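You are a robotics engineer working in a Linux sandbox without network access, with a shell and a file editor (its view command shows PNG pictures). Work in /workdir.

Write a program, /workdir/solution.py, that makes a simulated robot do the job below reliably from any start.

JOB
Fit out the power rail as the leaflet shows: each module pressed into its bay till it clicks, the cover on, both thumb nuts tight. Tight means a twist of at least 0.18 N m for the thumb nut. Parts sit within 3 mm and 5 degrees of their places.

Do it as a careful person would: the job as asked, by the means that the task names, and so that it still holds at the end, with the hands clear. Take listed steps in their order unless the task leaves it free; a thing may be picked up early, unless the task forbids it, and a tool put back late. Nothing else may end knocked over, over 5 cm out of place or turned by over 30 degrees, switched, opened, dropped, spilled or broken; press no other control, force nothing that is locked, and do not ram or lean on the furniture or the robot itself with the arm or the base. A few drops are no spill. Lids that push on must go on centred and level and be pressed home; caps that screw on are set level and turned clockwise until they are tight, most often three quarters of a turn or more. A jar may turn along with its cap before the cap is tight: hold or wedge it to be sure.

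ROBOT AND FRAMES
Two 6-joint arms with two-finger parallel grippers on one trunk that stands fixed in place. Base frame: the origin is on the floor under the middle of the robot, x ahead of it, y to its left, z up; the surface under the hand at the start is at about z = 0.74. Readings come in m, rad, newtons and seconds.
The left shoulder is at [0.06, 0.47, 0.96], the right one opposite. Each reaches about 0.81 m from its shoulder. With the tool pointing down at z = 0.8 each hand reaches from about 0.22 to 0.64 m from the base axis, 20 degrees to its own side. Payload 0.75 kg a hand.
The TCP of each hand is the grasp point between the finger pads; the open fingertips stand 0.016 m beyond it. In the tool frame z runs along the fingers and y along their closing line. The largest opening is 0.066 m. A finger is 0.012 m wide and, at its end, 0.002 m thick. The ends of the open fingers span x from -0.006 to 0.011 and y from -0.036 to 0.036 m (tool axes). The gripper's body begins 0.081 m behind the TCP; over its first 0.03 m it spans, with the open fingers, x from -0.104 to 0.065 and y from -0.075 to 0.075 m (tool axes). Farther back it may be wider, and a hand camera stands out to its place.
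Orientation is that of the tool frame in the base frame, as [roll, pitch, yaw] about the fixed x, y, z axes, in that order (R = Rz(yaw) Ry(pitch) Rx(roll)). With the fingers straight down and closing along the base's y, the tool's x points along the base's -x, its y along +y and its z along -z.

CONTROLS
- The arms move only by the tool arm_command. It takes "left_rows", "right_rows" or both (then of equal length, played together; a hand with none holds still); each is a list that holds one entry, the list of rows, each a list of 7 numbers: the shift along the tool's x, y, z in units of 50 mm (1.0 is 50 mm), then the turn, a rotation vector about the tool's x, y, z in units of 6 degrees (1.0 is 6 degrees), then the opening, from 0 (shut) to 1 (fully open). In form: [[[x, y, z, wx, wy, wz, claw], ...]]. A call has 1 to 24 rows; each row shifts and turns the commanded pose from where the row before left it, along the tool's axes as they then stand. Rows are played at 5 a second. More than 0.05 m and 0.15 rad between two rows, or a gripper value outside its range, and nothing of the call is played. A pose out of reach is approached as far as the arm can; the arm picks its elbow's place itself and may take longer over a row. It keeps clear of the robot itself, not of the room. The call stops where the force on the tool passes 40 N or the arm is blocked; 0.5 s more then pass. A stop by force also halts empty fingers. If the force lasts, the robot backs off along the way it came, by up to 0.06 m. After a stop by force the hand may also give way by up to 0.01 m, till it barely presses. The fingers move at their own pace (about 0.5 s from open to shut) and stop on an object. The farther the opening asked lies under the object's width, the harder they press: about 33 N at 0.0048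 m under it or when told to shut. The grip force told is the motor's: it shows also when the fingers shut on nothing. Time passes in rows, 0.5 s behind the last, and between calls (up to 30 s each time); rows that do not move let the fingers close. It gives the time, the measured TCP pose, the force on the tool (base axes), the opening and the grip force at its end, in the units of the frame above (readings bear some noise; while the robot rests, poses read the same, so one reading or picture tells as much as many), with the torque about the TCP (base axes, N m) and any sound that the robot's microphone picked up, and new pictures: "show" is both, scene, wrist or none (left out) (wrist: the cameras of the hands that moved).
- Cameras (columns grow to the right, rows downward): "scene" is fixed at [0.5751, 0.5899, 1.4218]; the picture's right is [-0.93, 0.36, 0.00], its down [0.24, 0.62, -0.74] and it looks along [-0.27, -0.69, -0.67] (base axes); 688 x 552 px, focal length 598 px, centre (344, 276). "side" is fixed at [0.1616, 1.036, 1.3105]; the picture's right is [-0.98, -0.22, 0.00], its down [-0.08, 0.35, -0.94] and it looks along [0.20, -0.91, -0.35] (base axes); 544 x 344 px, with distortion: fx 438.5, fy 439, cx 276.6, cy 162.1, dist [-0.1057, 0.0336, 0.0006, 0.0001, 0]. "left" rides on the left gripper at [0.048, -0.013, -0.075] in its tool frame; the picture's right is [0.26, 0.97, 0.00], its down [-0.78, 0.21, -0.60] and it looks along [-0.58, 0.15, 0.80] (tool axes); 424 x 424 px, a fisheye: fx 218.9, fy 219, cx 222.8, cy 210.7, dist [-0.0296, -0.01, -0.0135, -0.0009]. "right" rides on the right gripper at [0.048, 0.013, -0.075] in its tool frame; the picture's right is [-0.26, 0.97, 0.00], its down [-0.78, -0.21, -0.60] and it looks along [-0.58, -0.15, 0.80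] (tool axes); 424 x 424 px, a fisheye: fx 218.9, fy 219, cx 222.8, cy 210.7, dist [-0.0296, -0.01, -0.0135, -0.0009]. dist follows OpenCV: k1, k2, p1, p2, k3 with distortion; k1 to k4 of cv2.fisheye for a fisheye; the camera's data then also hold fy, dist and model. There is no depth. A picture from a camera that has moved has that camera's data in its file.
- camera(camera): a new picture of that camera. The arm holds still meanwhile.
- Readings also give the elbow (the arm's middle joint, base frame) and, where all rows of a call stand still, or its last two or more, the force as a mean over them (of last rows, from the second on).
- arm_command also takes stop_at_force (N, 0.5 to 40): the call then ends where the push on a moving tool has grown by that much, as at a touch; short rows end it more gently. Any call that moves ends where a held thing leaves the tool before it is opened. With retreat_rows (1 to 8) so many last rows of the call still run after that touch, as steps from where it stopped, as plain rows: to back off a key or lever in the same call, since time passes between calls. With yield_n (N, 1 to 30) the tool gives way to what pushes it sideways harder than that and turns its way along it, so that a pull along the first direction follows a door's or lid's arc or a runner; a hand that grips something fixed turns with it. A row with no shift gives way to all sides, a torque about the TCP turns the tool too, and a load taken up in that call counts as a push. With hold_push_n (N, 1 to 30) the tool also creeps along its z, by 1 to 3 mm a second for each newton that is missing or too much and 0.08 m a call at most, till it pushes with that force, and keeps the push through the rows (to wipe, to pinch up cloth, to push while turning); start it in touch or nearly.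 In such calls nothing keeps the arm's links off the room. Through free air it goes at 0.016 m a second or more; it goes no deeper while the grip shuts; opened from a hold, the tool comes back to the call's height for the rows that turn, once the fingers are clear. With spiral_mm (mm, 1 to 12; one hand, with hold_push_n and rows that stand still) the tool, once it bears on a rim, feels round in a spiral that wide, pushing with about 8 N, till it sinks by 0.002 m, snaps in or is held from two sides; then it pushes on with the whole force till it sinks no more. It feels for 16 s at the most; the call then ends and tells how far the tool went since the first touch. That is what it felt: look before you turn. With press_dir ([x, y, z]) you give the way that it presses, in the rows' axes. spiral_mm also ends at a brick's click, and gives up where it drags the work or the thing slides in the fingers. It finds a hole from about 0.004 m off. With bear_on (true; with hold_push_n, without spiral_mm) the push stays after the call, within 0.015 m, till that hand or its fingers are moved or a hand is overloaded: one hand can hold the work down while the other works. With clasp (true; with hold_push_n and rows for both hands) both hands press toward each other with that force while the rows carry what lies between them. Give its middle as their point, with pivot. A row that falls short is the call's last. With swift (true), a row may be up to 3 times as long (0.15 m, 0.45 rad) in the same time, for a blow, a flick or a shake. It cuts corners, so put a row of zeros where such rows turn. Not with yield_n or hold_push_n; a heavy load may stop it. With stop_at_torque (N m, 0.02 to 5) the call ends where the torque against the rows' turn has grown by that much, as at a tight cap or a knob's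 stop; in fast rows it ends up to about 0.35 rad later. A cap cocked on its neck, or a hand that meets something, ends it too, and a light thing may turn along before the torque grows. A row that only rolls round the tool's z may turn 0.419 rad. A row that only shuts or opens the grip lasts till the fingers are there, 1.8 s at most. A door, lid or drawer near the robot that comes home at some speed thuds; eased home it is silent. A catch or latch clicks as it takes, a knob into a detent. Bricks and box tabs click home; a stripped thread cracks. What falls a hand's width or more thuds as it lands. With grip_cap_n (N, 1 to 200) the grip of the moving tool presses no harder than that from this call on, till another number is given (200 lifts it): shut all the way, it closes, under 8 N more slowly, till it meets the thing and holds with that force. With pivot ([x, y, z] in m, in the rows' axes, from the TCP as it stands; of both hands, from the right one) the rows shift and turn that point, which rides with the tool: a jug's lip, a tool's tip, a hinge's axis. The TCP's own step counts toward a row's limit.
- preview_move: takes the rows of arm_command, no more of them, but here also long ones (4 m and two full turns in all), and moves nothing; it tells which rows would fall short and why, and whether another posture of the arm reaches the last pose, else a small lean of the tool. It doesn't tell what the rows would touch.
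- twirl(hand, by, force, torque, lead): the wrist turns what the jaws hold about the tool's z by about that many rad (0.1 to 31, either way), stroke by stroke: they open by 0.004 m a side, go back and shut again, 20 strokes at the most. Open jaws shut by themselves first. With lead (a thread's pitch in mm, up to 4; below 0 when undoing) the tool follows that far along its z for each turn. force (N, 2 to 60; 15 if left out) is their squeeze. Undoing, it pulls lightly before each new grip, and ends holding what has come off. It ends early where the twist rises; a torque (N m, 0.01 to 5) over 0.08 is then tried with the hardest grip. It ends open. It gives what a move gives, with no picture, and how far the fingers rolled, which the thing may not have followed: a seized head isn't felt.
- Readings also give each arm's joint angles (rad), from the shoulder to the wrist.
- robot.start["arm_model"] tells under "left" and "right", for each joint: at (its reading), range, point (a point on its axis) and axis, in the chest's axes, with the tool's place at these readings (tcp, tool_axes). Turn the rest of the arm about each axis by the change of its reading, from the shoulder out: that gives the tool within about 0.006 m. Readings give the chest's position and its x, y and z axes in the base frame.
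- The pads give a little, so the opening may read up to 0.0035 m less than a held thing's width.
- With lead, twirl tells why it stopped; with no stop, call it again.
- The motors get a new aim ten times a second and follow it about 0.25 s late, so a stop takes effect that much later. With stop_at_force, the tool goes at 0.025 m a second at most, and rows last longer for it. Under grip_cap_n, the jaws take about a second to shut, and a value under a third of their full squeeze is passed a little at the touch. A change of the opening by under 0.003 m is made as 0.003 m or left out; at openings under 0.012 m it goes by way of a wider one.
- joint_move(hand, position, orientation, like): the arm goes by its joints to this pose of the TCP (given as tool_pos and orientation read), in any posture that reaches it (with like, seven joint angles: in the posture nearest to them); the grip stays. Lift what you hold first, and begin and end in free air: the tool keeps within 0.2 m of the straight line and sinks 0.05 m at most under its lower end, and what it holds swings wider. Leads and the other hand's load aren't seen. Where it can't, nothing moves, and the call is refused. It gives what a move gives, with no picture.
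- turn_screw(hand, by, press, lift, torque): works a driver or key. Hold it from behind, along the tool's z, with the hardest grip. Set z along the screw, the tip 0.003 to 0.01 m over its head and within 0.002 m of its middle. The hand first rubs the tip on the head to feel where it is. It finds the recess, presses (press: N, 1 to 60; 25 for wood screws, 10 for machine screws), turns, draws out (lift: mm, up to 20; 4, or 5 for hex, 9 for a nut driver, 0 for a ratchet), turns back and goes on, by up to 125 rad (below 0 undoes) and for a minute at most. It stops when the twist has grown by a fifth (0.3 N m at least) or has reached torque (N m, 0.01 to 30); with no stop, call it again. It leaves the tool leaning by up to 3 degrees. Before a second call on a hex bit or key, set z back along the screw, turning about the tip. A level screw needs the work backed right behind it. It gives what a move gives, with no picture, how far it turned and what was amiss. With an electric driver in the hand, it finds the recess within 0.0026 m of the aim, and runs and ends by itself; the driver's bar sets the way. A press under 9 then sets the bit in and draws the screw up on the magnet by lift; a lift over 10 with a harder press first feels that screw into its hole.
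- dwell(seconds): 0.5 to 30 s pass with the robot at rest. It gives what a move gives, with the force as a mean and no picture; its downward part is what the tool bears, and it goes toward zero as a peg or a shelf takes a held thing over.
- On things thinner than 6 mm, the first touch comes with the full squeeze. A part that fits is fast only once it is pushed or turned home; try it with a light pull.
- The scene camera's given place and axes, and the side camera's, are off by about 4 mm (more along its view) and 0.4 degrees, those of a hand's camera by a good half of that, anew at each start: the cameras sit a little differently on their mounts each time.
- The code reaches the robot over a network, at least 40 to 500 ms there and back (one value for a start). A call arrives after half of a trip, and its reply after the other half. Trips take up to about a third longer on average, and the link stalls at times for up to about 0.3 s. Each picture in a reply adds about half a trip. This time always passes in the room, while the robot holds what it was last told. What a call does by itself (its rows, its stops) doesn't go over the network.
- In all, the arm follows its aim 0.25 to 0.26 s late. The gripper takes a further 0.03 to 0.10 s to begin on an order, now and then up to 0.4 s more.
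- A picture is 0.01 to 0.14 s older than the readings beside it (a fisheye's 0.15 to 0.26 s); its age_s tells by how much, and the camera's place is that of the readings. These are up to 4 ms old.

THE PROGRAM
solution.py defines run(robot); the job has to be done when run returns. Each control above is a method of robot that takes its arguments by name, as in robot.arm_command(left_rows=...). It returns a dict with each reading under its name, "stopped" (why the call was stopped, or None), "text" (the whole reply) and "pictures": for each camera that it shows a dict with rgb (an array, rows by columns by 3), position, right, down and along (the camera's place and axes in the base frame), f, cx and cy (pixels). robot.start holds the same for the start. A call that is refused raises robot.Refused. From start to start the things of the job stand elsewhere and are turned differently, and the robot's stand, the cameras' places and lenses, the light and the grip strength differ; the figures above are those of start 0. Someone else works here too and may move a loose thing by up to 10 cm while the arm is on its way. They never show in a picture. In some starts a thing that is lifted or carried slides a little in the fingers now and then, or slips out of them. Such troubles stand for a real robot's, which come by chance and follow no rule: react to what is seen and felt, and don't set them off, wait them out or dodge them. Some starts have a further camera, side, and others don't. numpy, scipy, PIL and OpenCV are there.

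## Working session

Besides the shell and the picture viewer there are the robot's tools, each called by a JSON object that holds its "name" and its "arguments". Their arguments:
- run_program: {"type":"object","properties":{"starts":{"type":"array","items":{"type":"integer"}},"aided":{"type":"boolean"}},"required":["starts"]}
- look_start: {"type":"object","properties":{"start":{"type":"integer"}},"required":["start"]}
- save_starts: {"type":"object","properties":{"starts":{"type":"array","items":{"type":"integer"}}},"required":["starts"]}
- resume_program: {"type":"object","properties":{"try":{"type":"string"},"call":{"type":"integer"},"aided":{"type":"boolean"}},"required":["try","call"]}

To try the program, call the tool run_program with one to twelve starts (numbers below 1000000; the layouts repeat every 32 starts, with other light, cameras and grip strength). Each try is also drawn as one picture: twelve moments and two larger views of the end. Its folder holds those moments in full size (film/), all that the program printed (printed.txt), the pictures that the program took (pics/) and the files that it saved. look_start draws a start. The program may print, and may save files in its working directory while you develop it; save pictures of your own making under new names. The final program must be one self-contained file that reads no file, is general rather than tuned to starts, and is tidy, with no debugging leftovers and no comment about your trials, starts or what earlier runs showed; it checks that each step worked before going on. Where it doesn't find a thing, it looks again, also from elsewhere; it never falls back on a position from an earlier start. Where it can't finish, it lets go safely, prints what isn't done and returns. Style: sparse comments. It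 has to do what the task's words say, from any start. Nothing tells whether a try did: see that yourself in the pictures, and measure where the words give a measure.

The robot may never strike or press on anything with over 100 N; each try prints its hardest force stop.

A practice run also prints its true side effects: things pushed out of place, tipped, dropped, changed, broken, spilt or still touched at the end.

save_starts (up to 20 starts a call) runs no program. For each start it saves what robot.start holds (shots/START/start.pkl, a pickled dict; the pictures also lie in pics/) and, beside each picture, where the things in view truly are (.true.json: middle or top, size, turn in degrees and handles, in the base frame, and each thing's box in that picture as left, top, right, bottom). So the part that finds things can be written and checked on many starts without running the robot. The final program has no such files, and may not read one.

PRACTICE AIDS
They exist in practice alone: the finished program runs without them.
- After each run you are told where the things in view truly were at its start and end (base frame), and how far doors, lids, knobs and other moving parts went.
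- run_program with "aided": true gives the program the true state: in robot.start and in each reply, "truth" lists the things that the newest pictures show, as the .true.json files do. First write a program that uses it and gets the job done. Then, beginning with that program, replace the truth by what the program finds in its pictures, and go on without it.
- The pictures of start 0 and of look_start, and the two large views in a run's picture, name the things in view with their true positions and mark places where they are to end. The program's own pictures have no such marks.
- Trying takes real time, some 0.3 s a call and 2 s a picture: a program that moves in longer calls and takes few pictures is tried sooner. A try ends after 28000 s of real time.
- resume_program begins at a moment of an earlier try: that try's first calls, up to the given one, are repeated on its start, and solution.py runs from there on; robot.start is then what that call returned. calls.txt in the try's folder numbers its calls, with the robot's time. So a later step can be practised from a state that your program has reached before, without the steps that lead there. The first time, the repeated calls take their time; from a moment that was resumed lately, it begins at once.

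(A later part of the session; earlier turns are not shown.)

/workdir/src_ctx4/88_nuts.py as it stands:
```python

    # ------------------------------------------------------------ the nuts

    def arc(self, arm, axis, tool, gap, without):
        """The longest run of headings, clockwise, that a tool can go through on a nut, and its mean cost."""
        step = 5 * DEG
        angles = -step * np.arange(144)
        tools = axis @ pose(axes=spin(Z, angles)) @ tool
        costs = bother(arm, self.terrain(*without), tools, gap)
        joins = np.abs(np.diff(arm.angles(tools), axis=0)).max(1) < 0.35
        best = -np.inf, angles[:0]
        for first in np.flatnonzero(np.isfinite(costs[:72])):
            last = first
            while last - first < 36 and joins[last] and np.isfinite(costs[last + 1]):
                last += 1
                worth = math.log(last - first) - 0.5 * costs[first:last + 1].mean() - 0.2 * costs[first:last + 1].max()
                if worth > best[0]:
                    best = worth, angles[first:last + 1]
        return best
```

```bash
cd /workdir; cat src/88_nuts.py src/90_run.py; cat dev.py devnote.py lib.py kv.py; cat exp/whole.py exp/n6.py
```

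```text
    # ------------------------------------------------------------ the nuts

    SPREAD = 42 * MM

    def make_room(self, nut):
        """Moves a nut that could not well be taken once the rail is full."""
        found = apply(inv(self.rail.T), nut.centre)
        if abs(found[0]) > 0.2 or abs(found[1]) > 0.1:
            return
        self.find(nut)
        goal = self.rail.T @ pose(np.array([STUDS[int(found[0] > 0)], 0, STUD_TOP]) * MM)
        self.rail.shape = CLOSED
        later = Plan(self, nut, goal)
        self.rail.shape = RAIL
        if later.first_grasp()[0] > Plan(self, nut, goal).first_grasp()[0] + 0.9:
            arm, _ = self.take(nut, goal)
            self.put_down(arm, later.best_rest(arm)[1])

    def arc(self, arm, terrain, axis, tool):
        """The best clockwise run of the tool round an upright axis: its worth, first heading and span."""
        step = 5 * DEG
        tools = axis @ pose(axes=spin(Z, -step * np.arange(108))) @ tool
        costs = bother(arm, terrain, tools, self.SPREAD)
        costs[1:][np.abs(np.diff(arm.angles(tools), axis=0)).max(1) > 0.35] = np.inf
        runs = [(first, costs[first:first + count]) for first in range(72) for count in range(1, 35)]
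        return max((math.log(len(run)) - 0.5 * run.mean() - 0.3 * run.max(), -step * first, step * (len(run) - 1))
                   for first, run in runs)

    def stroke(self, arm, centre, span):
        """Turns the hand clockwise round the centre."""
        path = turned(arm.T, np.outer(np.linspace(0, -span, math.ceil(span / 0.14) + 1), Z), centre)
        arm.bear(path, -1.5 * Z, apply(inv(arm.T), centre))

    def felt_stroke(self, arm, centre, span, idle=np.inf):
        """A stroke in short steps that tells the twist after each. It ends a little after that has risen over idle."""
        point, twists = apply(inv(arm.T), centre), []
        for T in turned(arm.T, np.outer(-np.arange(7 * DEG, span, 7 * DEG), Z), centre):
            finished = arm.bear(T, -1.5 * Z, point)
            twists.append(arm.twist)
            if not finished or max(twists[:-4], default=0) > idle + 0.15:
                break
        note("   twists", np.array(twists), arm.gap * 1e3)  # DEV
        return np.array(twists)

    def feel_onto_stud(self, arm, top, way):
        """Rests the held nut on the stud beside its hole, then slides it to and fro. Tells whether it sank."""
        across = unit((top @ inv(arm.grip))[:3, 1] * [1, 1, 0]) * way

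        def tool(height, along, aside=0.0):
            return shifted(top, (Z * height + across * along + np.cross(Z, across) * aside) * MM) @ inv(arm.grip)

        def height():
            return (arm.T[2, 3] - tool(0, 0)[2, 3]) / MM

        def bear(*marks):
            marks = [arm.T, *marks]
            arm.bear(np.concatenate([arm.line(a, b, 0.8 * MM) for a, b in zip(marks, marks[1:])]), -2.5 * Z, place(arm.grip))
            note("   feel", offset(arm.T, tool(0, 0)) * U, arm.force)  # DEV

        arm.go(tool(3, -3.5), 4 * MM)
        arm.settle(tool(3, -3.5), MM, 2)
        note("   start", offset(arm.T, tool(0, 0)) * U, arm.force, across)  # DEV
        bear(tool(-1.5, -3.5))
        bear(tool(height() - 1, -3.5))
        rest, along = height(), -2.5
        for aside in (0, 1.2, -1.2, 2.4, -2.4):
            bear(tool(height() - 1, along, aside), tool(height() - 1, -along, aside))
            along = -along
            if height() < rest - 1.2:
                bear(tool(height() - 1, 0, aside))
                return height() < rest - 1.9
        return False

    def start_nut(self, nut, home):
        """Sets the nut on its stud and gives it a first turn."""
        top = shifted(home, Z * (STUD_TOP * MM - home[2, 3]))
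        arm = self.fetch(nut, self.rail.T @ top)
        _, heading, span = self.arc(arm, self.terrain(), self.rail.T @ top, inv(arm.grip))
        note("first arc", heading / DEG, span / DEG, "lean", 180 - tilt(arm.grip) / DEG)  # DEV
        top = top @ pose(axes=spin(Z, heading))
        self.travel(arm, self.rail.T @ shifted(top, Z * 12 * MM) @ inv(arm.grip))
        for way in SIDES * 2:
            sank = self.feel_onto_stud(arm, self.measure(arm) @ top, way)
            rail = self.measure(arm)
            miss = place(inv(rail) @ arm.T @ arm.grip) - place(top)
            note("   on stud", sank, miss * 1e3, tilt(arm.T @ arm.grip) / DEG)  # DEV
            if miss[2] < (-2 if sank else -4) * MM and norm(miss[:2]) < 2.5 * MM:
                break
            arm.go(shifted(arm.T, Z * 14 * MM), 3 * MM, free=False)
        else:
            raise Trouble("the thumb nut does not go onto its stud")
        upright = rail @ shifted(top, Z * miss[2])
        arm.bear(upright @ inv(arm.grip), -1.5 * Z, place(arm.grip))
        arm.load, nut.T, nut.seat = None, upright, shifted(top, -Z * 3.5 * MM)
        self.stroke(arm, nut.centre, span)
        arm.open(self.SPREAD)
        arm.go(shifted(arm.T, Z * 25 * MM))

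    def height_on_stud(self, arm, nut, home):
        """How far the nut stands above the cover."""
        picture = arm.shoot()
        rail = self.find_rail(picture)
        others = self.things(nut)
        fit = refit(picture, NUT, rail @ nut.seat, leeway((1, 1, 1.5), 2), others)
        miss = place(inv(rail) @ fit.T) - place(home)
        note("nut", fit.score, fit.count, miss * 1e3, tilt(inv(rail) @ fit.T) / DEG)  # DEV
        keep(picture, nut, fit, others, "nut")  # DEV
        if fit.score < 0.4 or norm(miss[:2]) > 3 * MM:
            raise Trouble("the thumb nut is not on its stud")
        nut.seat = shifted(home, Z * max(miss[2], 0))
        nut.T = pose(place(fit.T), self.rail.T[:3, :3])
        return miss[2]

    def screw_down(self, nut, home):
        """Runs the nut down stroke by stroke, and on till the fingers have slipped on it under a firm twist."""
        terrain, tools = self.terrain(nut), shifted(nut.grasps()[0], Z * MM)
        tools = tools[(tools[:, 0, 2] > -0.01) & (tools[:, 2, 2] < -0.7)]
        choices = [(self.arc(arm, terrain, self.rail.T @ home, tool), arm, tool) for arm in self.arms for tool in tools]
        (_, heading, span), arm, tool = max(choices, key=lambda choice: choice[0])
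        note("arc", arm.side, heading / DEG, span / DEG, "lean", 180 - tilt(tool) / DEG)  # DEV
        if span < 20 * DEG:
            raise Trouble("no hand can turn the thumb nut")

        def around(turn, lift):
            return pose(place(nut.T) + Z * lift * MM, self.rail.T[:3, :3] @ spin(Z, heading - turn)) @ tool

        def swing_back():
            turn = apart(arm.T, around(0, 0))[1]
            arm.follow(around(np.linspace(turn, 0, math.ceil(turn / 0.14) + 1), 6))

        self.take_turn(arm)
        arm.open(self.SPREAD)
        self.travel(arm, around(0, 20))
        idle, firm = np.median(self.felt_stroke(arm, nut.centre, min(span, 45 * DEG))), 0
        for _ in range(math.ceil(8 * 2 * math.pi / span) + 4):
            swing_back()
            height = self.height_on_stud(arm, nut, home)
            arm.go(around(0, 0), 4 * MM)
            arm.settle(around(0, 0), 2.2 * MM, 2)
            note("   at", offset(arm.T, around(0, 0)) * U)  # DEV
            arm.open(0)
            gripped = abs(arm.gap - nut.width + 1.5 * MM) < 2.5 * MM
            if gripped and height > 0.6 * MM:
                self.stroke(arm, nut.centre, span)
            elif gripped:
                twist = self.felt_stroke(arm, nut.centre, span, idle).max() - idle
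                firm += int(twist > TIGHT + 0.03) + int(twist > TIGHT + 0.1)
            note("   stroke", arm.twist, firm, offset(arm.T, around(apart(arm.T, around(0, 0))[1], 0))[:3] * 1e3, arm.gap * 1e3)  # DEV
            gripped = gripped and arm.gap > 20 * MM
            arm.open(self.SPREAD)
            if not gripped:
                raise Trouble("the fingers do not hold the thumb nut")
            if firm >= 3:
                arm.go(shifted(arm.T, Z * 25 * MM))
                return
        raise Trouble("the thumb nut does not come tight")

    def fit_nut(self, stud):
        home = pose(np.array([stud, 0, BLOCK + COVER_TOP]) * MM)
        nut = self.part_for("thumb nut", home)
        if not self.sits(nut, home):
            self.start_nut(nut, home)
        self.screw_down(nut, home)

    # ------------------------------------------------------------ going on after trouble

    def withdraw(self):
        """Lifts the hands and puts down what they hold."""
        for arm in self.arms:
            if arm.T[2, 3] < BOARD_TOP + 0.12:
                arm.go(shifted(arm.T, Z * 40 * MM), 8 * MM, free=False)
            if arm.load:
                self.put_aside(arm)
            arm.open(max(arm.gap, self.SPREAD))

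    def attempt(self, step, *arguments):
        for tries_left in range(7, -1, -1):
            try:
                if tries_left < 7:
                    self.withdraw()
                    self.look_at_rail()
                return step(*arguments)
            except Trouble as trouble:
                note("TROUBLE", trouble)  # DEV
                if not tries_left:
                    raise
                print(f"Trying again, as {trouble}.")

    def prepare(self):
        for part in self.parts:
            if part.T is None:
                self.seek(part)
        for part in self.parts:
            if isinstance(part, Nut):
                self.make_room(part)

    def stand_back(self):
        """Leaves the hands empty and clear. What cannot be put aside is lowered till it touches."""
        try:
            self.withdraw()
        except Trouble:
            for arm in self.arms:
                if arm.load:
                    arm.load = None
                    arm.go(shifted(arm.T, Z * (BOARD_TOP + 10 * MM - arm.T[2, 3])), 6 * MM, free=False, stop_at_force=12)
                    arm.open(WIDEST)
                    arm.go(shifted(arm.T, Z * 60 * MM))
        for arm in self.arms if self.leaflet else ():
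            self.park(arm)


def run(robot):
    fitter = Fitter(robot)
    todo = [(f"the {colour} module of bay {k + 1}", fitter.fit_module, colour, BAYS[k]) for k, colour in enumerate(ORDER)]
    todo += [("the cover", fitter.fit_cover), ("the left thumb nut", fitter.fit_nut, STUDS[0]),
             ("the right thumb nut", fitter.fit_nut, STUDS[1])]
    try:
        fitter.survey()
        fitter.attempt(fitter.prepare)
        checkpoint(fitter, "survey")  # DEV
        while todo:
            fitter.attempt(*todo[0][1:])
            todo.pop(0)
            checkpoint(fitter, f"done{7 - len(todo)}")  # DEV
        print("The modules are home, the cover is on and both thumb nuts are tight.")
    except (Trouble, robot.Refused) as trouble:
        print(f"Stopped, as {trouble}. Not done: {', '.join(step[0] for step in todo)}.")
    try:
        fitter.stand_back()
    except (Trouble, robot.Refused) as trouble:
        print(f"The hands are not back at rest, as {trouble}.")


# ---- development harness
import pickle, time, traceback, os, sys
np.set_printoptions(precision=2, suppress=True, linewidth=200)
U = np.array([1e3] * 3 + [1 / DEG] * 3)
exec(open('/workdir/devnote.py').read())
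class Recorder:
    def __init__(s, robot):
        s.robot, s.start, s.Refused, s.log, s.t = robot, robot.start, robot.Refused, [], time.time()
        s.log.append(('start', {}, s.slim(robot.start))); s.inside = s.base = 0
    def slim(s, r):
        r = dict(r)
        r['pictures'] = {k: {**p, 'rgb': cv2.imencode('.png', np.asarray(p['rgb']))[1]} for k, p in r.get('pictures', {}).items() if k in ('left', 'right')}
        return r
    def __getattr__(s, name):
        if name.startswith('__'): raise AttributeError(name)
        def call(**kw):
            t = time.time(); r = getattr(s.robot, name)(**kw); s.inside += time.time() - t
            s.log.append((name, kw, s.slim(r)))
            if name == 'camera' and r.get('truth'):
                note('  TRUE', *[f"{t['name'][-6:]} {t.get('centre')} {t.get('yaw'), t.get('tilt')}" for t in r['truth'] if t['name'] in ('thumb nut', 'power rail')])
            if r.get('stopped'): note('  STOP', r['stopped'][:200])
            for l in r.get('text', '').split('\n'):
                if not l.startswith(('left', 'right', 'clock', 'chest', 'stops so far')) and l.strip() and name != 'camera' and l not in str(r.get('stopped')): note('  TEXT', l[:200])
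            return r
        return call
def checkpoint(b, label):
    d = dict(closed=b.rail.shape is CLOSED, call=len(REC.log) - 1 + REC.base, start={k: v for k, v in REC.start.items() if k != 'pictures'}, pics=REC.log[0][2]['pictures'], board=b.board,
             things=[{k: v for k, v in vars(t).items() if k != 'shape'} for t in (b.rail, b.cover, b.leaflet, *b.parts)],
             arms=[{**{k: v for k, v in vars(a).items() if k not in ('robot', 'chain', 'load', 'reply')}, 'reply': {k: v for k, v in a.reply.items() if k != 'pictures'},
                    'load': a.load and [b.cover, *b.parts].index(a.load) + 1} for a in b.arms])
    pickle.dump(d, open(f'ck_{label}.pkl', 'wb')); note('CHECKPOINT', label)
def restore(cls, robot, file):
    d = pickle.load(open('/workdir/runs/' + file, 'rb'))
    robot.start = {**d['start'], 'pictures': {k: {**p, 'rgb': cv2.imdecode(p['rgb'], 1)} for k, p in d['pics'].items()}}; robot.base = d['call']
    robot.log[0] = ('start', {}, robot.slim(robot.start))
    b = cls(robot); b.board = d['board']
    things = [Thing('', CLOSED if d.get('closed') else RAIL, None), Cover(), Thing('', LEAFLET, None)] + [Nut() if 'nut' in t['name'] else Module(t['name'].split()[0]) for t in d['things'][3:]]
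    for t, v in zip(things, d['things']): vars(t).update(v)
    b.rail, b.cover, b.leaflet, *b.parts = things
    for a, v in zip(b.arms, d['arms']): vars(a).update(v); a.load = v['load'] and [b.cover, *b.parts][v['load'] - 1]
    return b
_run = run
def run(robot):
    global REC, TRACE
    REC = Recorder(robot); TRACE = open('trace.txt', 'w')
    try: _run(REC)
    except Exception: print(traceback.format_exc()[-900:]); note(traceback.format_exc())
    print('calls', len(REC.log) - 1, 'pictures', sum(e[0] == 'camera' for e in REC.log), 'real', round(time.time() - REC.t), 'in calls', round(REC.inside), 'cpu', round(time.process_time()), 'clock', [e[2]['clock'] for e in REC.log if 'clock' in e[2]][-1])
    pickle.dump(REC.log, open('log.pkl', 'wb')); pickle.dump(KEPT, open('kept.pkl', 'wb'))
def fmt(a):
    if isinstance(a, (float, np.floating)): return f'{a:.2f}'
    if isinstance(a, np.ndarray): return '[' + ' '.join(f'{v:.2f}' if abs(v) < 10 else f'{v:.1f}' for v in a.ravel()) + ']'
    return str(a)
TRACE = None
def note(*a):
    line = ' '.join(map(fmt, a))
    if TRACE: TRACE.write(f'{len(REC.log) - 1 + REC.base:4d} {line}\n'); TRACE.flush()
    else: print(line)
def show(T, part=None):
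    c = apply(T, part.middle) if part else place(T)
    return f'({c[0]*1e3:.1f} {c[1]*1e3:.1f} {c[2]*1e3:.1f} tilt {tilt(T)/DEG:.1f} yaw {math.atan2(T[1,0],T[0,0])/DEG:.1f})'
KEPT = []
def kind(t): return 'nut' if 'nut' in t.name else (t.name.split() or [''])[0]
def keep(picture, part, fit, others, tag):
    if TRACE: KEPT.append(dict(call=len(REC.log) - 1, tag=tag, kind=kind(part), T=fit.T, score=fit.score, cam=picture.T, tool=picture.tool, mask=cv2.imencode('.png', picture.mask)[1],
        others=[(kind(o), o.T) for o in others]))
import glob,json,pickle,sys,time,os
open('/tmp/all.py','w').write(''.join(open(_f).read() for _f in sorted(glob.glob('/workdir/src/*.py')))); exec(compile(open('/tmp/all.py').read(),'/tmp/all.py','exec'))
from mont import mont
np.set_printoptions(precision=2,suppress=True,linewidth=200)
U=np.array([1e3]*3+[1/DEG]*3)
exec(open('/workdir/devnote.py').read())
def loadpic(f):
    d=json.load(open(f.replace('.png','.json'))); d['rgb']=cv2.imread(f)[:,:,::-1].copy(); return d
def logpics(run):
    return [e for e in pickle.load(open(run+'/log.pkl','rb')) if e['tag'].startswith('pic')]
def read(r,h): return pose(r[h+'_tool_pos'],Rotation.from_euler('xyz',r[h+'_orientation']).as_matrix())
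class O:
    def __init__(s,shape,T): s.shape,s.T=shape,T
def draw(p,items,scale=2,crop=None,others=(),gamma=1,mask=True):
    im=cv2.resize(np.uint8(255*(p.rgb[:,:,::-1].clip(0,255)/255)**gamma),None,fx=scale,fy=scale,interpolation=cv2.INTER_CUBIC)
    if mask: cv2.drawContours(im,cv2.findContours(cv2.resize(p.mask,None,fx=scale,fy=scale,interpolation=0),cv2.RETR_LIST,cv2.CHAIN_APPROX_SIMPLE)[0],-1,(0,160,255),1)
    for sh,T in items:
        e=p.visible(sh,T,[O(*o) for o in items if o[1] is not T]+list(others))
        if not len(e): continue
        at,n=p.trace(e,T); off,st=p.steps(at,n,e[:,3],2)
        for a,o,s in zip(at,off,st):
            c=(0,255,0) if abs(o)<0.7 and s>0.3 else (255,0,255)
            cv2.circle(im,tuple(np.round(((a+0.5)*scale-0.5)*16).astype(int)),16,c,-1,cv2.LINE_AA,4)
    if crop is not None:
        u,v,r=crop; im=cv2.getRectSubPix(im,(int(2*r*scale),)*2,(float(u*scale),float(v*scale)))
    return im
def bundle(build,g,free,obs,reaches=(5,4,3,3,2,2,2,1.5,1.5),slack=[.02]*3+[.1]*3):
    """obs: [picture,T,key,others]; build(g,key) -> shape with the same number of points"""
    g=dict(g); n=len(free)
    for reach in reaches:
        blocks=[]; cache={}
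        for p,T,key,others in obs:
            if key not in cache: cache[key]=build(g,key),[build({**g,k:g[k]+0.02},key) for k in free]
            sh,shs=cache[key]
            eye=apply(inv(T),place(p.T)); al=sh.outline(eye); e=p.visible(sh,T,others)
            ix=[int(np.argmin(np.abs(al-r).sum((1,2)))) for r in e]
            J,off,tr=p.equations(e,T,reach)
            def dd(s):
                o=s.outline(eye)
                return (((o[ix][:,0]-e[:,0])@T[:3,:3].T)*J[:,:3]).sum(1)/0.02 if len(o)==len(al) else np.zeros(len(e))
            blocks.append((J,np.stack([dd(s) for s in shs],1),off,tr))
        dg=np.zeros(n); dp=[np.zeros(6) for _ in obs]
        for it in range(4):
            A=np.eye(n)/4; b=np.zeros(n); keep=[]; res=[]
            for (J,Jg,off,tr),d in zip(blocks,dp):
                miss=off-J@d-Jg@dg; w=tr/(1+(miss/(0.4*reach))**2)**2; res.append(miss[tr>.5])
                Hpp=np.linalg.inv((J.T*w)@J+np.diag(1/np.square(slack))); Hpg=(J.T*w)@Jg; bp=(J.T*w)@off
                A+=(Jg.T*w)@Jg-Hpg.T@Hpp@Hpg; b+=(Jg.T*w)@off-Hpg.T@Hpp@bp; keep.append((Hpp,Hpg,bp))
            dg=np.linalg.solve(A,b); dp=[H@(bp-Hg@dg) for H,Hg,bp in keep]
        for k,d in zip(free,dg): g[k]+=d
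        for o,d in zip(obs,dp): o[1]=nudged(o[1],d)
    sd=np.sqrt(np.diag(np.linalg.inv(A)))*.4
    print('median miss',np.median(np.abs(np.concatenate(res))))
    print(', '.join(f'{k}={g[k]:.2f}({s:.2f})' for k,s in zip(free,sd)))
    return g
class End(BaseException): pass
class Replay:
    class Refused(Exception): pass
    def __init__(s,run,verbose=False):
        s.log=pickle.load(open(f'/workdir/runs/{run}/log.pkl','rb')); s.i=0; s.start=s.fat(s.log[0][2])
    @staticmethod
    def fat(r):
        r=dict(r); r['pictures']={k:{**p,'rgb':cv2.imdecode(p['rgb'],1)} for k,p in r['pictures'].items()}; return r
    def __getattr__(s,name):
        if name.startswith('__'): raise AttributeError(name)
        def call(**kw):
            if name=='camera':
                while s.i+1<len(s.log) and s.log[s.i+1][0]!='camera': s.i+=1
            if s.i+1>=len(s.log): raise End()
            if s.log[s.i+1][0]!=name: return s.fat([e for e in s.log[:s.i+1] if e[0]!='camera'][-1][2])
            s.i+=1; return s.fat(s.log[s.i][2])
        return call
def truth(start):
    th={}
    for f in glob.glob(f'/workdir/shots/{start%32}/pics/*.true.json'):
        for t in json.load(open(f))['things']: th[(t['name'],tuple(t['centre']))]=t
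    return list(th.values())
"""kv.py run [first last] : draws kept fits"""
from lib import *
def kept(run):
    log=pickle.load(open(f'runs/{run}/log.pkl','rb')); out=[]
    for k in pickle.load(open(f'runs/{run}/kept.pkl','rb')):
        i=k['call']
        while log[i][0]!='camera': i-=1
        shot=list(log[i][2]['pictures'].values())[0]; p=Picture({**shot,'rgb':cv2.imdecode(shot['rgb'],1)})
        p.T,p.tool,p.mask=k['cam'],k['tool'],cv2.imdecode(k['mask'],0); k['pic']=p; k['i']=i; out.append(k)
    return out
SH={**MODULES,'nut':NUT,'rail':RAIL,'cover':COVER,'leaflet':LEAFLET,'closed':CLOSED}
if __name__=='__main__':
    run=sys.argv[1]; lo,hi=(int(sys.argv[2]),int(sys.argv[3])) if len(sys.argv)>3 else (0,9999)
    by={}
    for k in kept(run):
        if lo<=k['i']<=hi: by.setdefault(k['i'],[]).append(k)
    ims=[]; sc=float(sys.argv[4]) if len(sys.argv)>4 else 1
    for i,ks in by.items():
        im=draw(ks[0]['pic'],[(SH[k['kind']],k['T']) for k in ks],sc,others=[O(SH[n],T) for n,T in ks[-1]['others'] if n in SH and n not in [k['kind'] for k in ks]],mask=False)[:int(330*sc)]
        cv2.putText(im,f"{i} "+' '.join(f"{k['tag']} {k['score']:.2f}" for k in ks),(2,im.shape[0]-6),0,.5,(255,255,255),1); ims.append(im)
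    mont(ims,'v/a.png',min(len(ims),int(4/sc)))
def run(robot):
    b = restore(Fitter, robot, '015_start4/ck_cover.pkl')
    b.rail.T = shifted(b.rail.T, -Y * 3.9 * MM); b.move_rail(b.rail.T)
    b.parts[5].T = None
    b.attempt(b.fit_cover)
    b.attempt(b.prepare)
    checkpoint(b, 'ready')
    for stud in STUDS[::-1]:
        b.attempt(b.fit_nut, stud)
        checkpoint(b, f'nut{stud:.0f}')
    b.stand_back()
```

```bash
cd /workdir; ls runs | tail -20; grep -v "^ *[0-9]*    rib \[" runs/023_start7/trace.txt | cut -c1-220 | tail -130
```

```text
007_start4
008_start4
009_start4
010_start4
011_start0
011_start1
012_start1
013_start0
013_start4
014_start4
015_start4
016_start4
017_start4
018_start4
019_start4
020_start4
021_start4
022_start4
023_start1
023_start7
 332 plan white module right 3.67 lean 60.00 closing [0.00 1.00 0.00] rests 600
 336 sight white module 0.74 112 contrast -0.01 (398.4 173.4 777.7 tilt 0.1 yaw 35.6) moved [1.78 0.93 3.22]
 336 SEEK white module
 339 white module candidate [405.8 160.8 773.0] 1 0.78 142 0.60 (395.5 171.2 775.2 tilt 0.8 yaw -143.7)
 341 sight white module 0.73 120 contrast 0.65 (396.9 172.1 774.6 tilt 0.8 yaw -144.1) moved [1.39 0.92 -0.63]
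 341    rib now 0.66 (396.9 172.1 774.6 tilt 0.0 yaw 35.9)
 341 plan white module right 3.66 lean 60.00 closing [0.00 1.00 0.00] rests 600
 345 sight white module 0.74 112 contrast -0.05 (398.4 173.2 777.6 tilt 0.1 yaw 35.6) moved [1.50 1.11 2.98]
 345 SEEK white module
 348 white module candidate [405.8 160.8 773.0] 1 0.73 142 0.61 (395.1 171.4 775.0 tilt 0.5 yaw -143.5)
 350 sight white module 0.71 120 contrast 0.66 (396.7 172.3 775.0 tilt 0.9 yaw -144.0) moved [1.57 0.91 -0.08]
 350    rib now 0.70 (396.7 172.3 775.0 tilt 0.0 yaw 36.0)
 350 plan white module right 3.66 lean 60.00 closing [0.00 1.00 0.00] rests 600
 354 sight white module 0.72 112 contrast -0.03 (398.3 173.4 777.4 tilt 0.2 yaw 35.5) moved [1.62 1.06 2.45]
 354 SEEK white module
 357 white module candidate [405.8 160.8 773.0] 1 0.75 142 0.60 (395.4 171.5 775.5 tilt 0.6 yaw -143.4)
 359 sight white module 0.74 120 contrast 0.66 (396.7 171.4 775.0 tilt 0.9 yaw -144.1) moved [1.30 -0.08 -0.58]
 359    rib now 0.69 (396.7 171.4 775.0 tilt 0.0 yaw 35.9)
 359 plan white module right 3.65 lean 60.00 closing [0.00 1.00 0.00] rests 600
 363 sight white module 0.76 112 contrast 0.05 (398.3 173.3 777.8 tilt 0.3 yaw 35.7) moved [1.63 1.90 2.80]
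 363    rib now 0.69 (398.3 173.3 777.8 tilt 0.0 yaw 35.7)
 365 at grasp [0.80 -0.52 -0.28 -0.16 -0.14 0.10] [-2.30 -5.50 3.10]
 366 gap 43.80 [1.41 0.03 -0.14 -0.04 -0.06 -0.05] [-3.00 -8.18 3.86]
 368 grip 0.67 0.54 53 [0.56 0.09 -0.32 -0.06 0.99 0.27] [-2.04 -0.07 -0.17 -0.06 -5.88 0.07] gap 43.80
 368 next inf 3.08
 370 put down (431.0 -351.0 772.7 tilt 0.1 yaw -44.3) [0.18 0.51 2.20 0.36 -0.07 0.14] [-5.30 -2.10 8.60]
 373 plan white module right 0.08 lean 30.00 closing [0.00 1.00 0.00] rests 600
 376 sight white module 0.71 104 contrast 0.53 (431.6 -349.5 774.6 tilt 1.5 yaw -44.1) moved [0.61 1.44 1.96]
 376    rib now 0.69 (431.6 -349.5 774.6 tilt 0.0 yaw -44.1)
 380 at grasp [0.75 1.34 -0.33 0.59 0.03 -0.10] [4.60 0.70 -1.80]
 381 gap 43.80 [1.06 1.23 -0.32 0.59 0.03 -0.21] [2.97 0.94 -0.08]
 383 grip 0.78 0.78 72 [-0.37 0.01 -0.96 0.11 -0.01 -0.07] [-0.08 0.00 -0.10 0.00 -0.17 0.00] gap 43.80
 383 next 0.00 3.08
 385 grip 0.71 0.71 71 [0.11 -0.01 0.00 -0.04 0.18 0.01] [0.09 0.01 0.07 -0.01 0.16 0.00] gap 43.80
 385 rail 0.88 295 [0.30 1.66 1.67 0.33 -0.09 0.25]
 388    start [0.44 0.83 -0.40 -0.07 -0.15 -0.10]
 389    step [1.50 0.12 -2.72 3.39 2.75 -0.21] [-5.00 -1.10 2.10]
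 390    level [1.19 0.12 -8.01 -0.27 -0.25 0.11] [-8.30 -5.40 0.70]
 390    end [1.19 0.12 -8.01 -0.27 -0.25 0.11] [-8.30 -5.40 0.70]
 391 grip 0.64 0.70 70 [0.57 0.09 -0.41 0.07 0.91 -0.09] [0.80 -0.02 0.89 -0.03 1.64 0.06] gap 43.80
 391    corners [-7.00 -7.23 -7.52 -7.74]
 394 fingertips right 0.12 110.00 20.00
 397 rail 0.83 419 [-0.28 -1.18 -0.61 0.08 0.06 -0.13]
 397 in bay 0.76 106 [0.10 0.05 18.8 -0.23 1.49 -0.14]
 403 push 15.00 0 [-2.11 0.86 -0.18 -0.19 0.43 0.07] [-0.25 1.11 14.7] 0.46
 404 push 22.00 0 [-1.90 1.23 -1.73 0.09 0.29 0.07] [0.22 2.18 20.5] 1.47
 405   TEXT heard: snap
 405 push 29.00 0 [-2.56 -0.05 -7.58 -0.25 0.59 -0.01] [2.89 3.39 23.2] 4.34
 408 rail 0.85 404 [0.03 -0.04 -0.37 0.12 0.07 0.01]
 408 in bay 0.74 96 [0.15 -0.38 2.51 1.27 0.03 -0.23]
 408 CHECKPOINT done2
 410 sight white module 0.68 141 contrast 0.31 (503.9 -457.5 771.0 tilt 12.3 yaw -47.2) moved [1.57 -0.35 0.18]
 410    rib now 0.37 (503.9 -457.5 771.0 tilt 12.3 yaw -47.2)
 410 plan white module right 0.20 lean 10.00 closing [-0.00 -1.00 0.00] rests 596
 413 sight white module 0.84 121 contrast 0.30 (503.8 -457.2 771.6 tilt 12.4 yaw -47.3) moved [-0.04 0.23 0.61]
 413    rib now 0.37 (503.8 -457.2 771.6 tilt 12.4 yaw -47.3)
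 417 at grasp [-0.45 0.49 -1.02 -0.11 0.04 -0.02] [-2.10 0.80 -3.50]
 418 gap 43.80 [0.55 -0.34 -0.49 -0.14 -0.36 0.05] [3.89 -0.66 -0.76]
 420 grip 0.82 0.82 92 [0.78 -0.06 -0.16 -0.01 0.08 -0.01] [0.03 -0.00 -0.02 0.01 0.04 -0.02] gap 43.80
 420 next 0.13 3.04
 422 grip 0.78 0.78 90 [0.14 0.07 0.03 -0.07 0.21 0.01] [0.01 -0.00 0.00 -0.01 0.02 0.01] gap 43.80
 422 rail 0.86 206 [0.24 0.33 0.47 -0.04 0.02 0.03]
 425    start [0.39 -1.26 -0.53 -0.48 -0.15 0.22]
 426    step [0.39 -0.53 -4.58 3.19 2.50 0.04] [-9.20 -3.00 -1.00]
 427    level [0.11 -0.11 -8.58 -0.24 -0.14 -0.24] [-12.3 -6.30 1.10]
 427    end [0.11 -0.11 -8.58 -0.24 -0.14 -0.24] [-12.3 -6.30 1.10]
 428 grip 0.74 0.74 78 [-0.19 -0.01 0.10 0.01 -0.19 0.07] [-0.03 -0.00 0.01 0.00 -0.04 -0.00] gap 43.80
 428    corners [-8.53 -8.72 -8.57 -8.76]
 431 fingertips right 0.04 120.00 10.00
 433 rail 0.63 332 [-0.74 -0.73 -0.03 -0.00 -0.00 0.08]
 433 in bay 0.76 107 [-0.15 0.12 17.9 -0.42 -0.07 -0.20]
 439 push 15.00 0 [-0.54 -0.90 -0.71 -0.24 0.09 0.00] [-7.70 -4.20 11.5] -8.75
 440   TEXT heard: snap
 440 push 22.00 0 [-1.80 -1.37 -7.36 -0.56 0.64 -0.06] [-1.27 -1.47 14.5] -1.86
 443 rail 0.64 302 [-0.05 0.50 -0.27 0.10 0.00 -0.07]
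 443 in bay 0.80 90 [0.29 -0.41 2.42 0.90 0.48 -0.19]
 443 CHECKPOINT done3
 446 sight blue module 0.74 116 contrast 1.06 (455.8 77.5 774.1 tilt 0.6 yaw 46.6) moved [1.38 0.24 -0.74]
 446    rib now 0.86 (455.8 77.5 774.1 tilt 0.0 yaw 46.6)
 446 plan blue module left 3.12 lean 0.00 closing [0.00 1.00 0.00] rests 776
 449 sight blue module 0.79 118 contrast 0.92 (454.9 77.2 774.0 tilt 1.1 yaw 46.1) moved [-0.96 -0.33 -0.06]
 449    rib now 0.86 (454.9 77.2 774.0 tilt 0.0 yaw 46.1)
 452 at grasp [0.94 -0.12 0.19 -0.09 -0.31 -0.12] [1.50 -0.60 0.90]
 453 gap 43.80 [0.74 -0.02 -0.10 -0.05 -0.27 -0.00] [-2.71 3.06 2.96]
 455 grip 0.78 0.78 90 [-0.59 -0.07 0.04 0.14 0.00 -0.24] [0.02 0.00 -0.02 -0.00 0.02 0.04] gap 43.80
 455 next inf 3.12
 458 put down (425.7 89.0 772.7 tilt 0.1 yaw -134.3) [0.33 0.07 1.41 0.18 0.03 0.09] [-1.00 2.60 11.2]
 461 plan blue module right 0.12 lean 30.00 closing [0.00 1.00 0.00] rests 776
 468 sight blue module 0.50 73 contrast 0.01 (420.1 83.5 774.4 tilt 164.5 yaw 0.8) moved [-5.62 -5.52 1.75]
 468 SEEK blue module
 473 blue module candidate [506.4 114.0 773.0] 1 0.67 128 1.07 (512.2 112.8 772.7 tilt 1.5 yaw 51.3)
 475 sight blue module 0.85 71 contrast 1.06 (512.4 113.6 767.0 tilt 179.5 yaw -128.9) moved [0.27 0.84 -5.70]
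 475    rib now 0.44 (512.4 113.6 767.0 tilt 180.0 yaw 51.1)
 475 plan blue module left inf lean 170.00 closing [-1.00 0.00 0.00] rests 2066
 475 TROUBLE no hand can take the blue module
 481 rail from afar 0.80 348 [0.58 -0.41 -1.01 0.07 -0.39 -0.24]
 484 sight blue module 0.84 71 contrast 1.08 (512.4 113.6 766.6 tilt 179.6 yaw 51.5) moved [-0.08 -0.05 -0.38]
 484    rib now 1.02 (512.4 113.6 766.6 tilt 180.0 yaw 51.5)
 484 plan blue module left inf lean 170.00 closing [-1.00 0.00 0.00] rests 2066
 484 TROUBLE no hand can take the blue module
 490 rail from afar 0.83 366 [-0.40 -0.00 -0.02 0.09 -0.34 -0.03]
 493 sight blue module 0.88 71 contrast 1.08 (512.2 113.6 766.8 tilt 179.5 yaw 51.2) moved [-0.18 0.00 0.19]
 493    rib now 1.56 (512.2 113.6 766.8 tilt 180.0 yaw 51.2)
 493 plan blue module left inf lean 170.00 closing [-1.00 0.00 0.00] rests 2066
 493 TROUBLE no hand can take the blue module
 499 rail from afar 0.78 356 [0.47 -0.06 0.17 -0.01 -0.37 -0.06]
 502 sight blue module 0.83 71 contrast 1.09 (512.2 113.5 767.1 tilt 179.4 yaw 51.1) moved [0.04 -0.04 0.26]
 502    rib now 2.13 (512.2 113.5 767.1 tilt 180.0 yaw 51.1)
 502 plan blue module left inf lean 170.00 closing [-1.00 0.00 0.00] rests 2070
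 502 TROUBLE no hand can take the blue module
 508 rail from afar 0.81 376 [-0.00 0.23 -0.33 0.05 -0.36 0.07]
 511 sight blue module 0.85 71 contrast 1.11 (512.3 113.4 766.8 tilt 179.4 yaw 51.1) moved [0.10 -0.09 -0.26]
 511    rib now 2.70 (512.3 113.4 766.8 tilt 180.0 yaw 51.1)
 511 plan blue module left inf lean 170.00 closing [-1.00 0.00 0.00] rests 2066
 511 TROUBLE no hand can take the blue module
 517 rail from afar 0.77 357 [0.22 -0.46 -0.01 0.05 -0.34 -0.06]
 520 sight blue module 0.82 71 contrast 1.10 (512.4 113.5 767.0 tilt 179.5 yaw 51.1) moved [0.03 0.05 0.21]
 520    rib now 3.27 (512.4 113.5 767.0 tilt 180.0 yaw 51.1)
 520 plan blue module left inf lean 170.00 closing [-1.00 0.00 0.00] rests 2070
 520 TROUBLE no hand can take the blue module
 526 rail from afar 0.81 378 [-0.34 0.57 0.34 0.06 -0.35 0.11]
 529 sight blue module 0.82 71 contrast 1.10 (512.6 113.6 766.3 tilt 179.4 yaw 51.3) moved [0.28 0.15 -0.68]
 529    rib now 3.45 (512.6 113.6 766.3 tilt 180.0 yaw 51.3)
 529 plan blue module left inf lean 170.00 closing [-1.00 0.00 0.00] rests 2066
 529 TROUBLE no hand can take the blue module
 535 rail from afar 0.81 377 [-0.34 -0.75 -0.69 0.06 -0.35 -0.09]
 538 sight blue module 0.86 71 contrast 1.08 (512.5 113.6 766.6 tilt 179.6 yaw 51.0) moved [-0.13 -0.05 0.28]
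 538    rib now 4.01 (512.5 113.6 766.6 tilt 180.0 yaw 51.0)
 538 plan blue module left inf lean 170.00 closing [-1.00 0.00 0.00] rests 2070
 538 TROUBLE no hand can take the blue module
```

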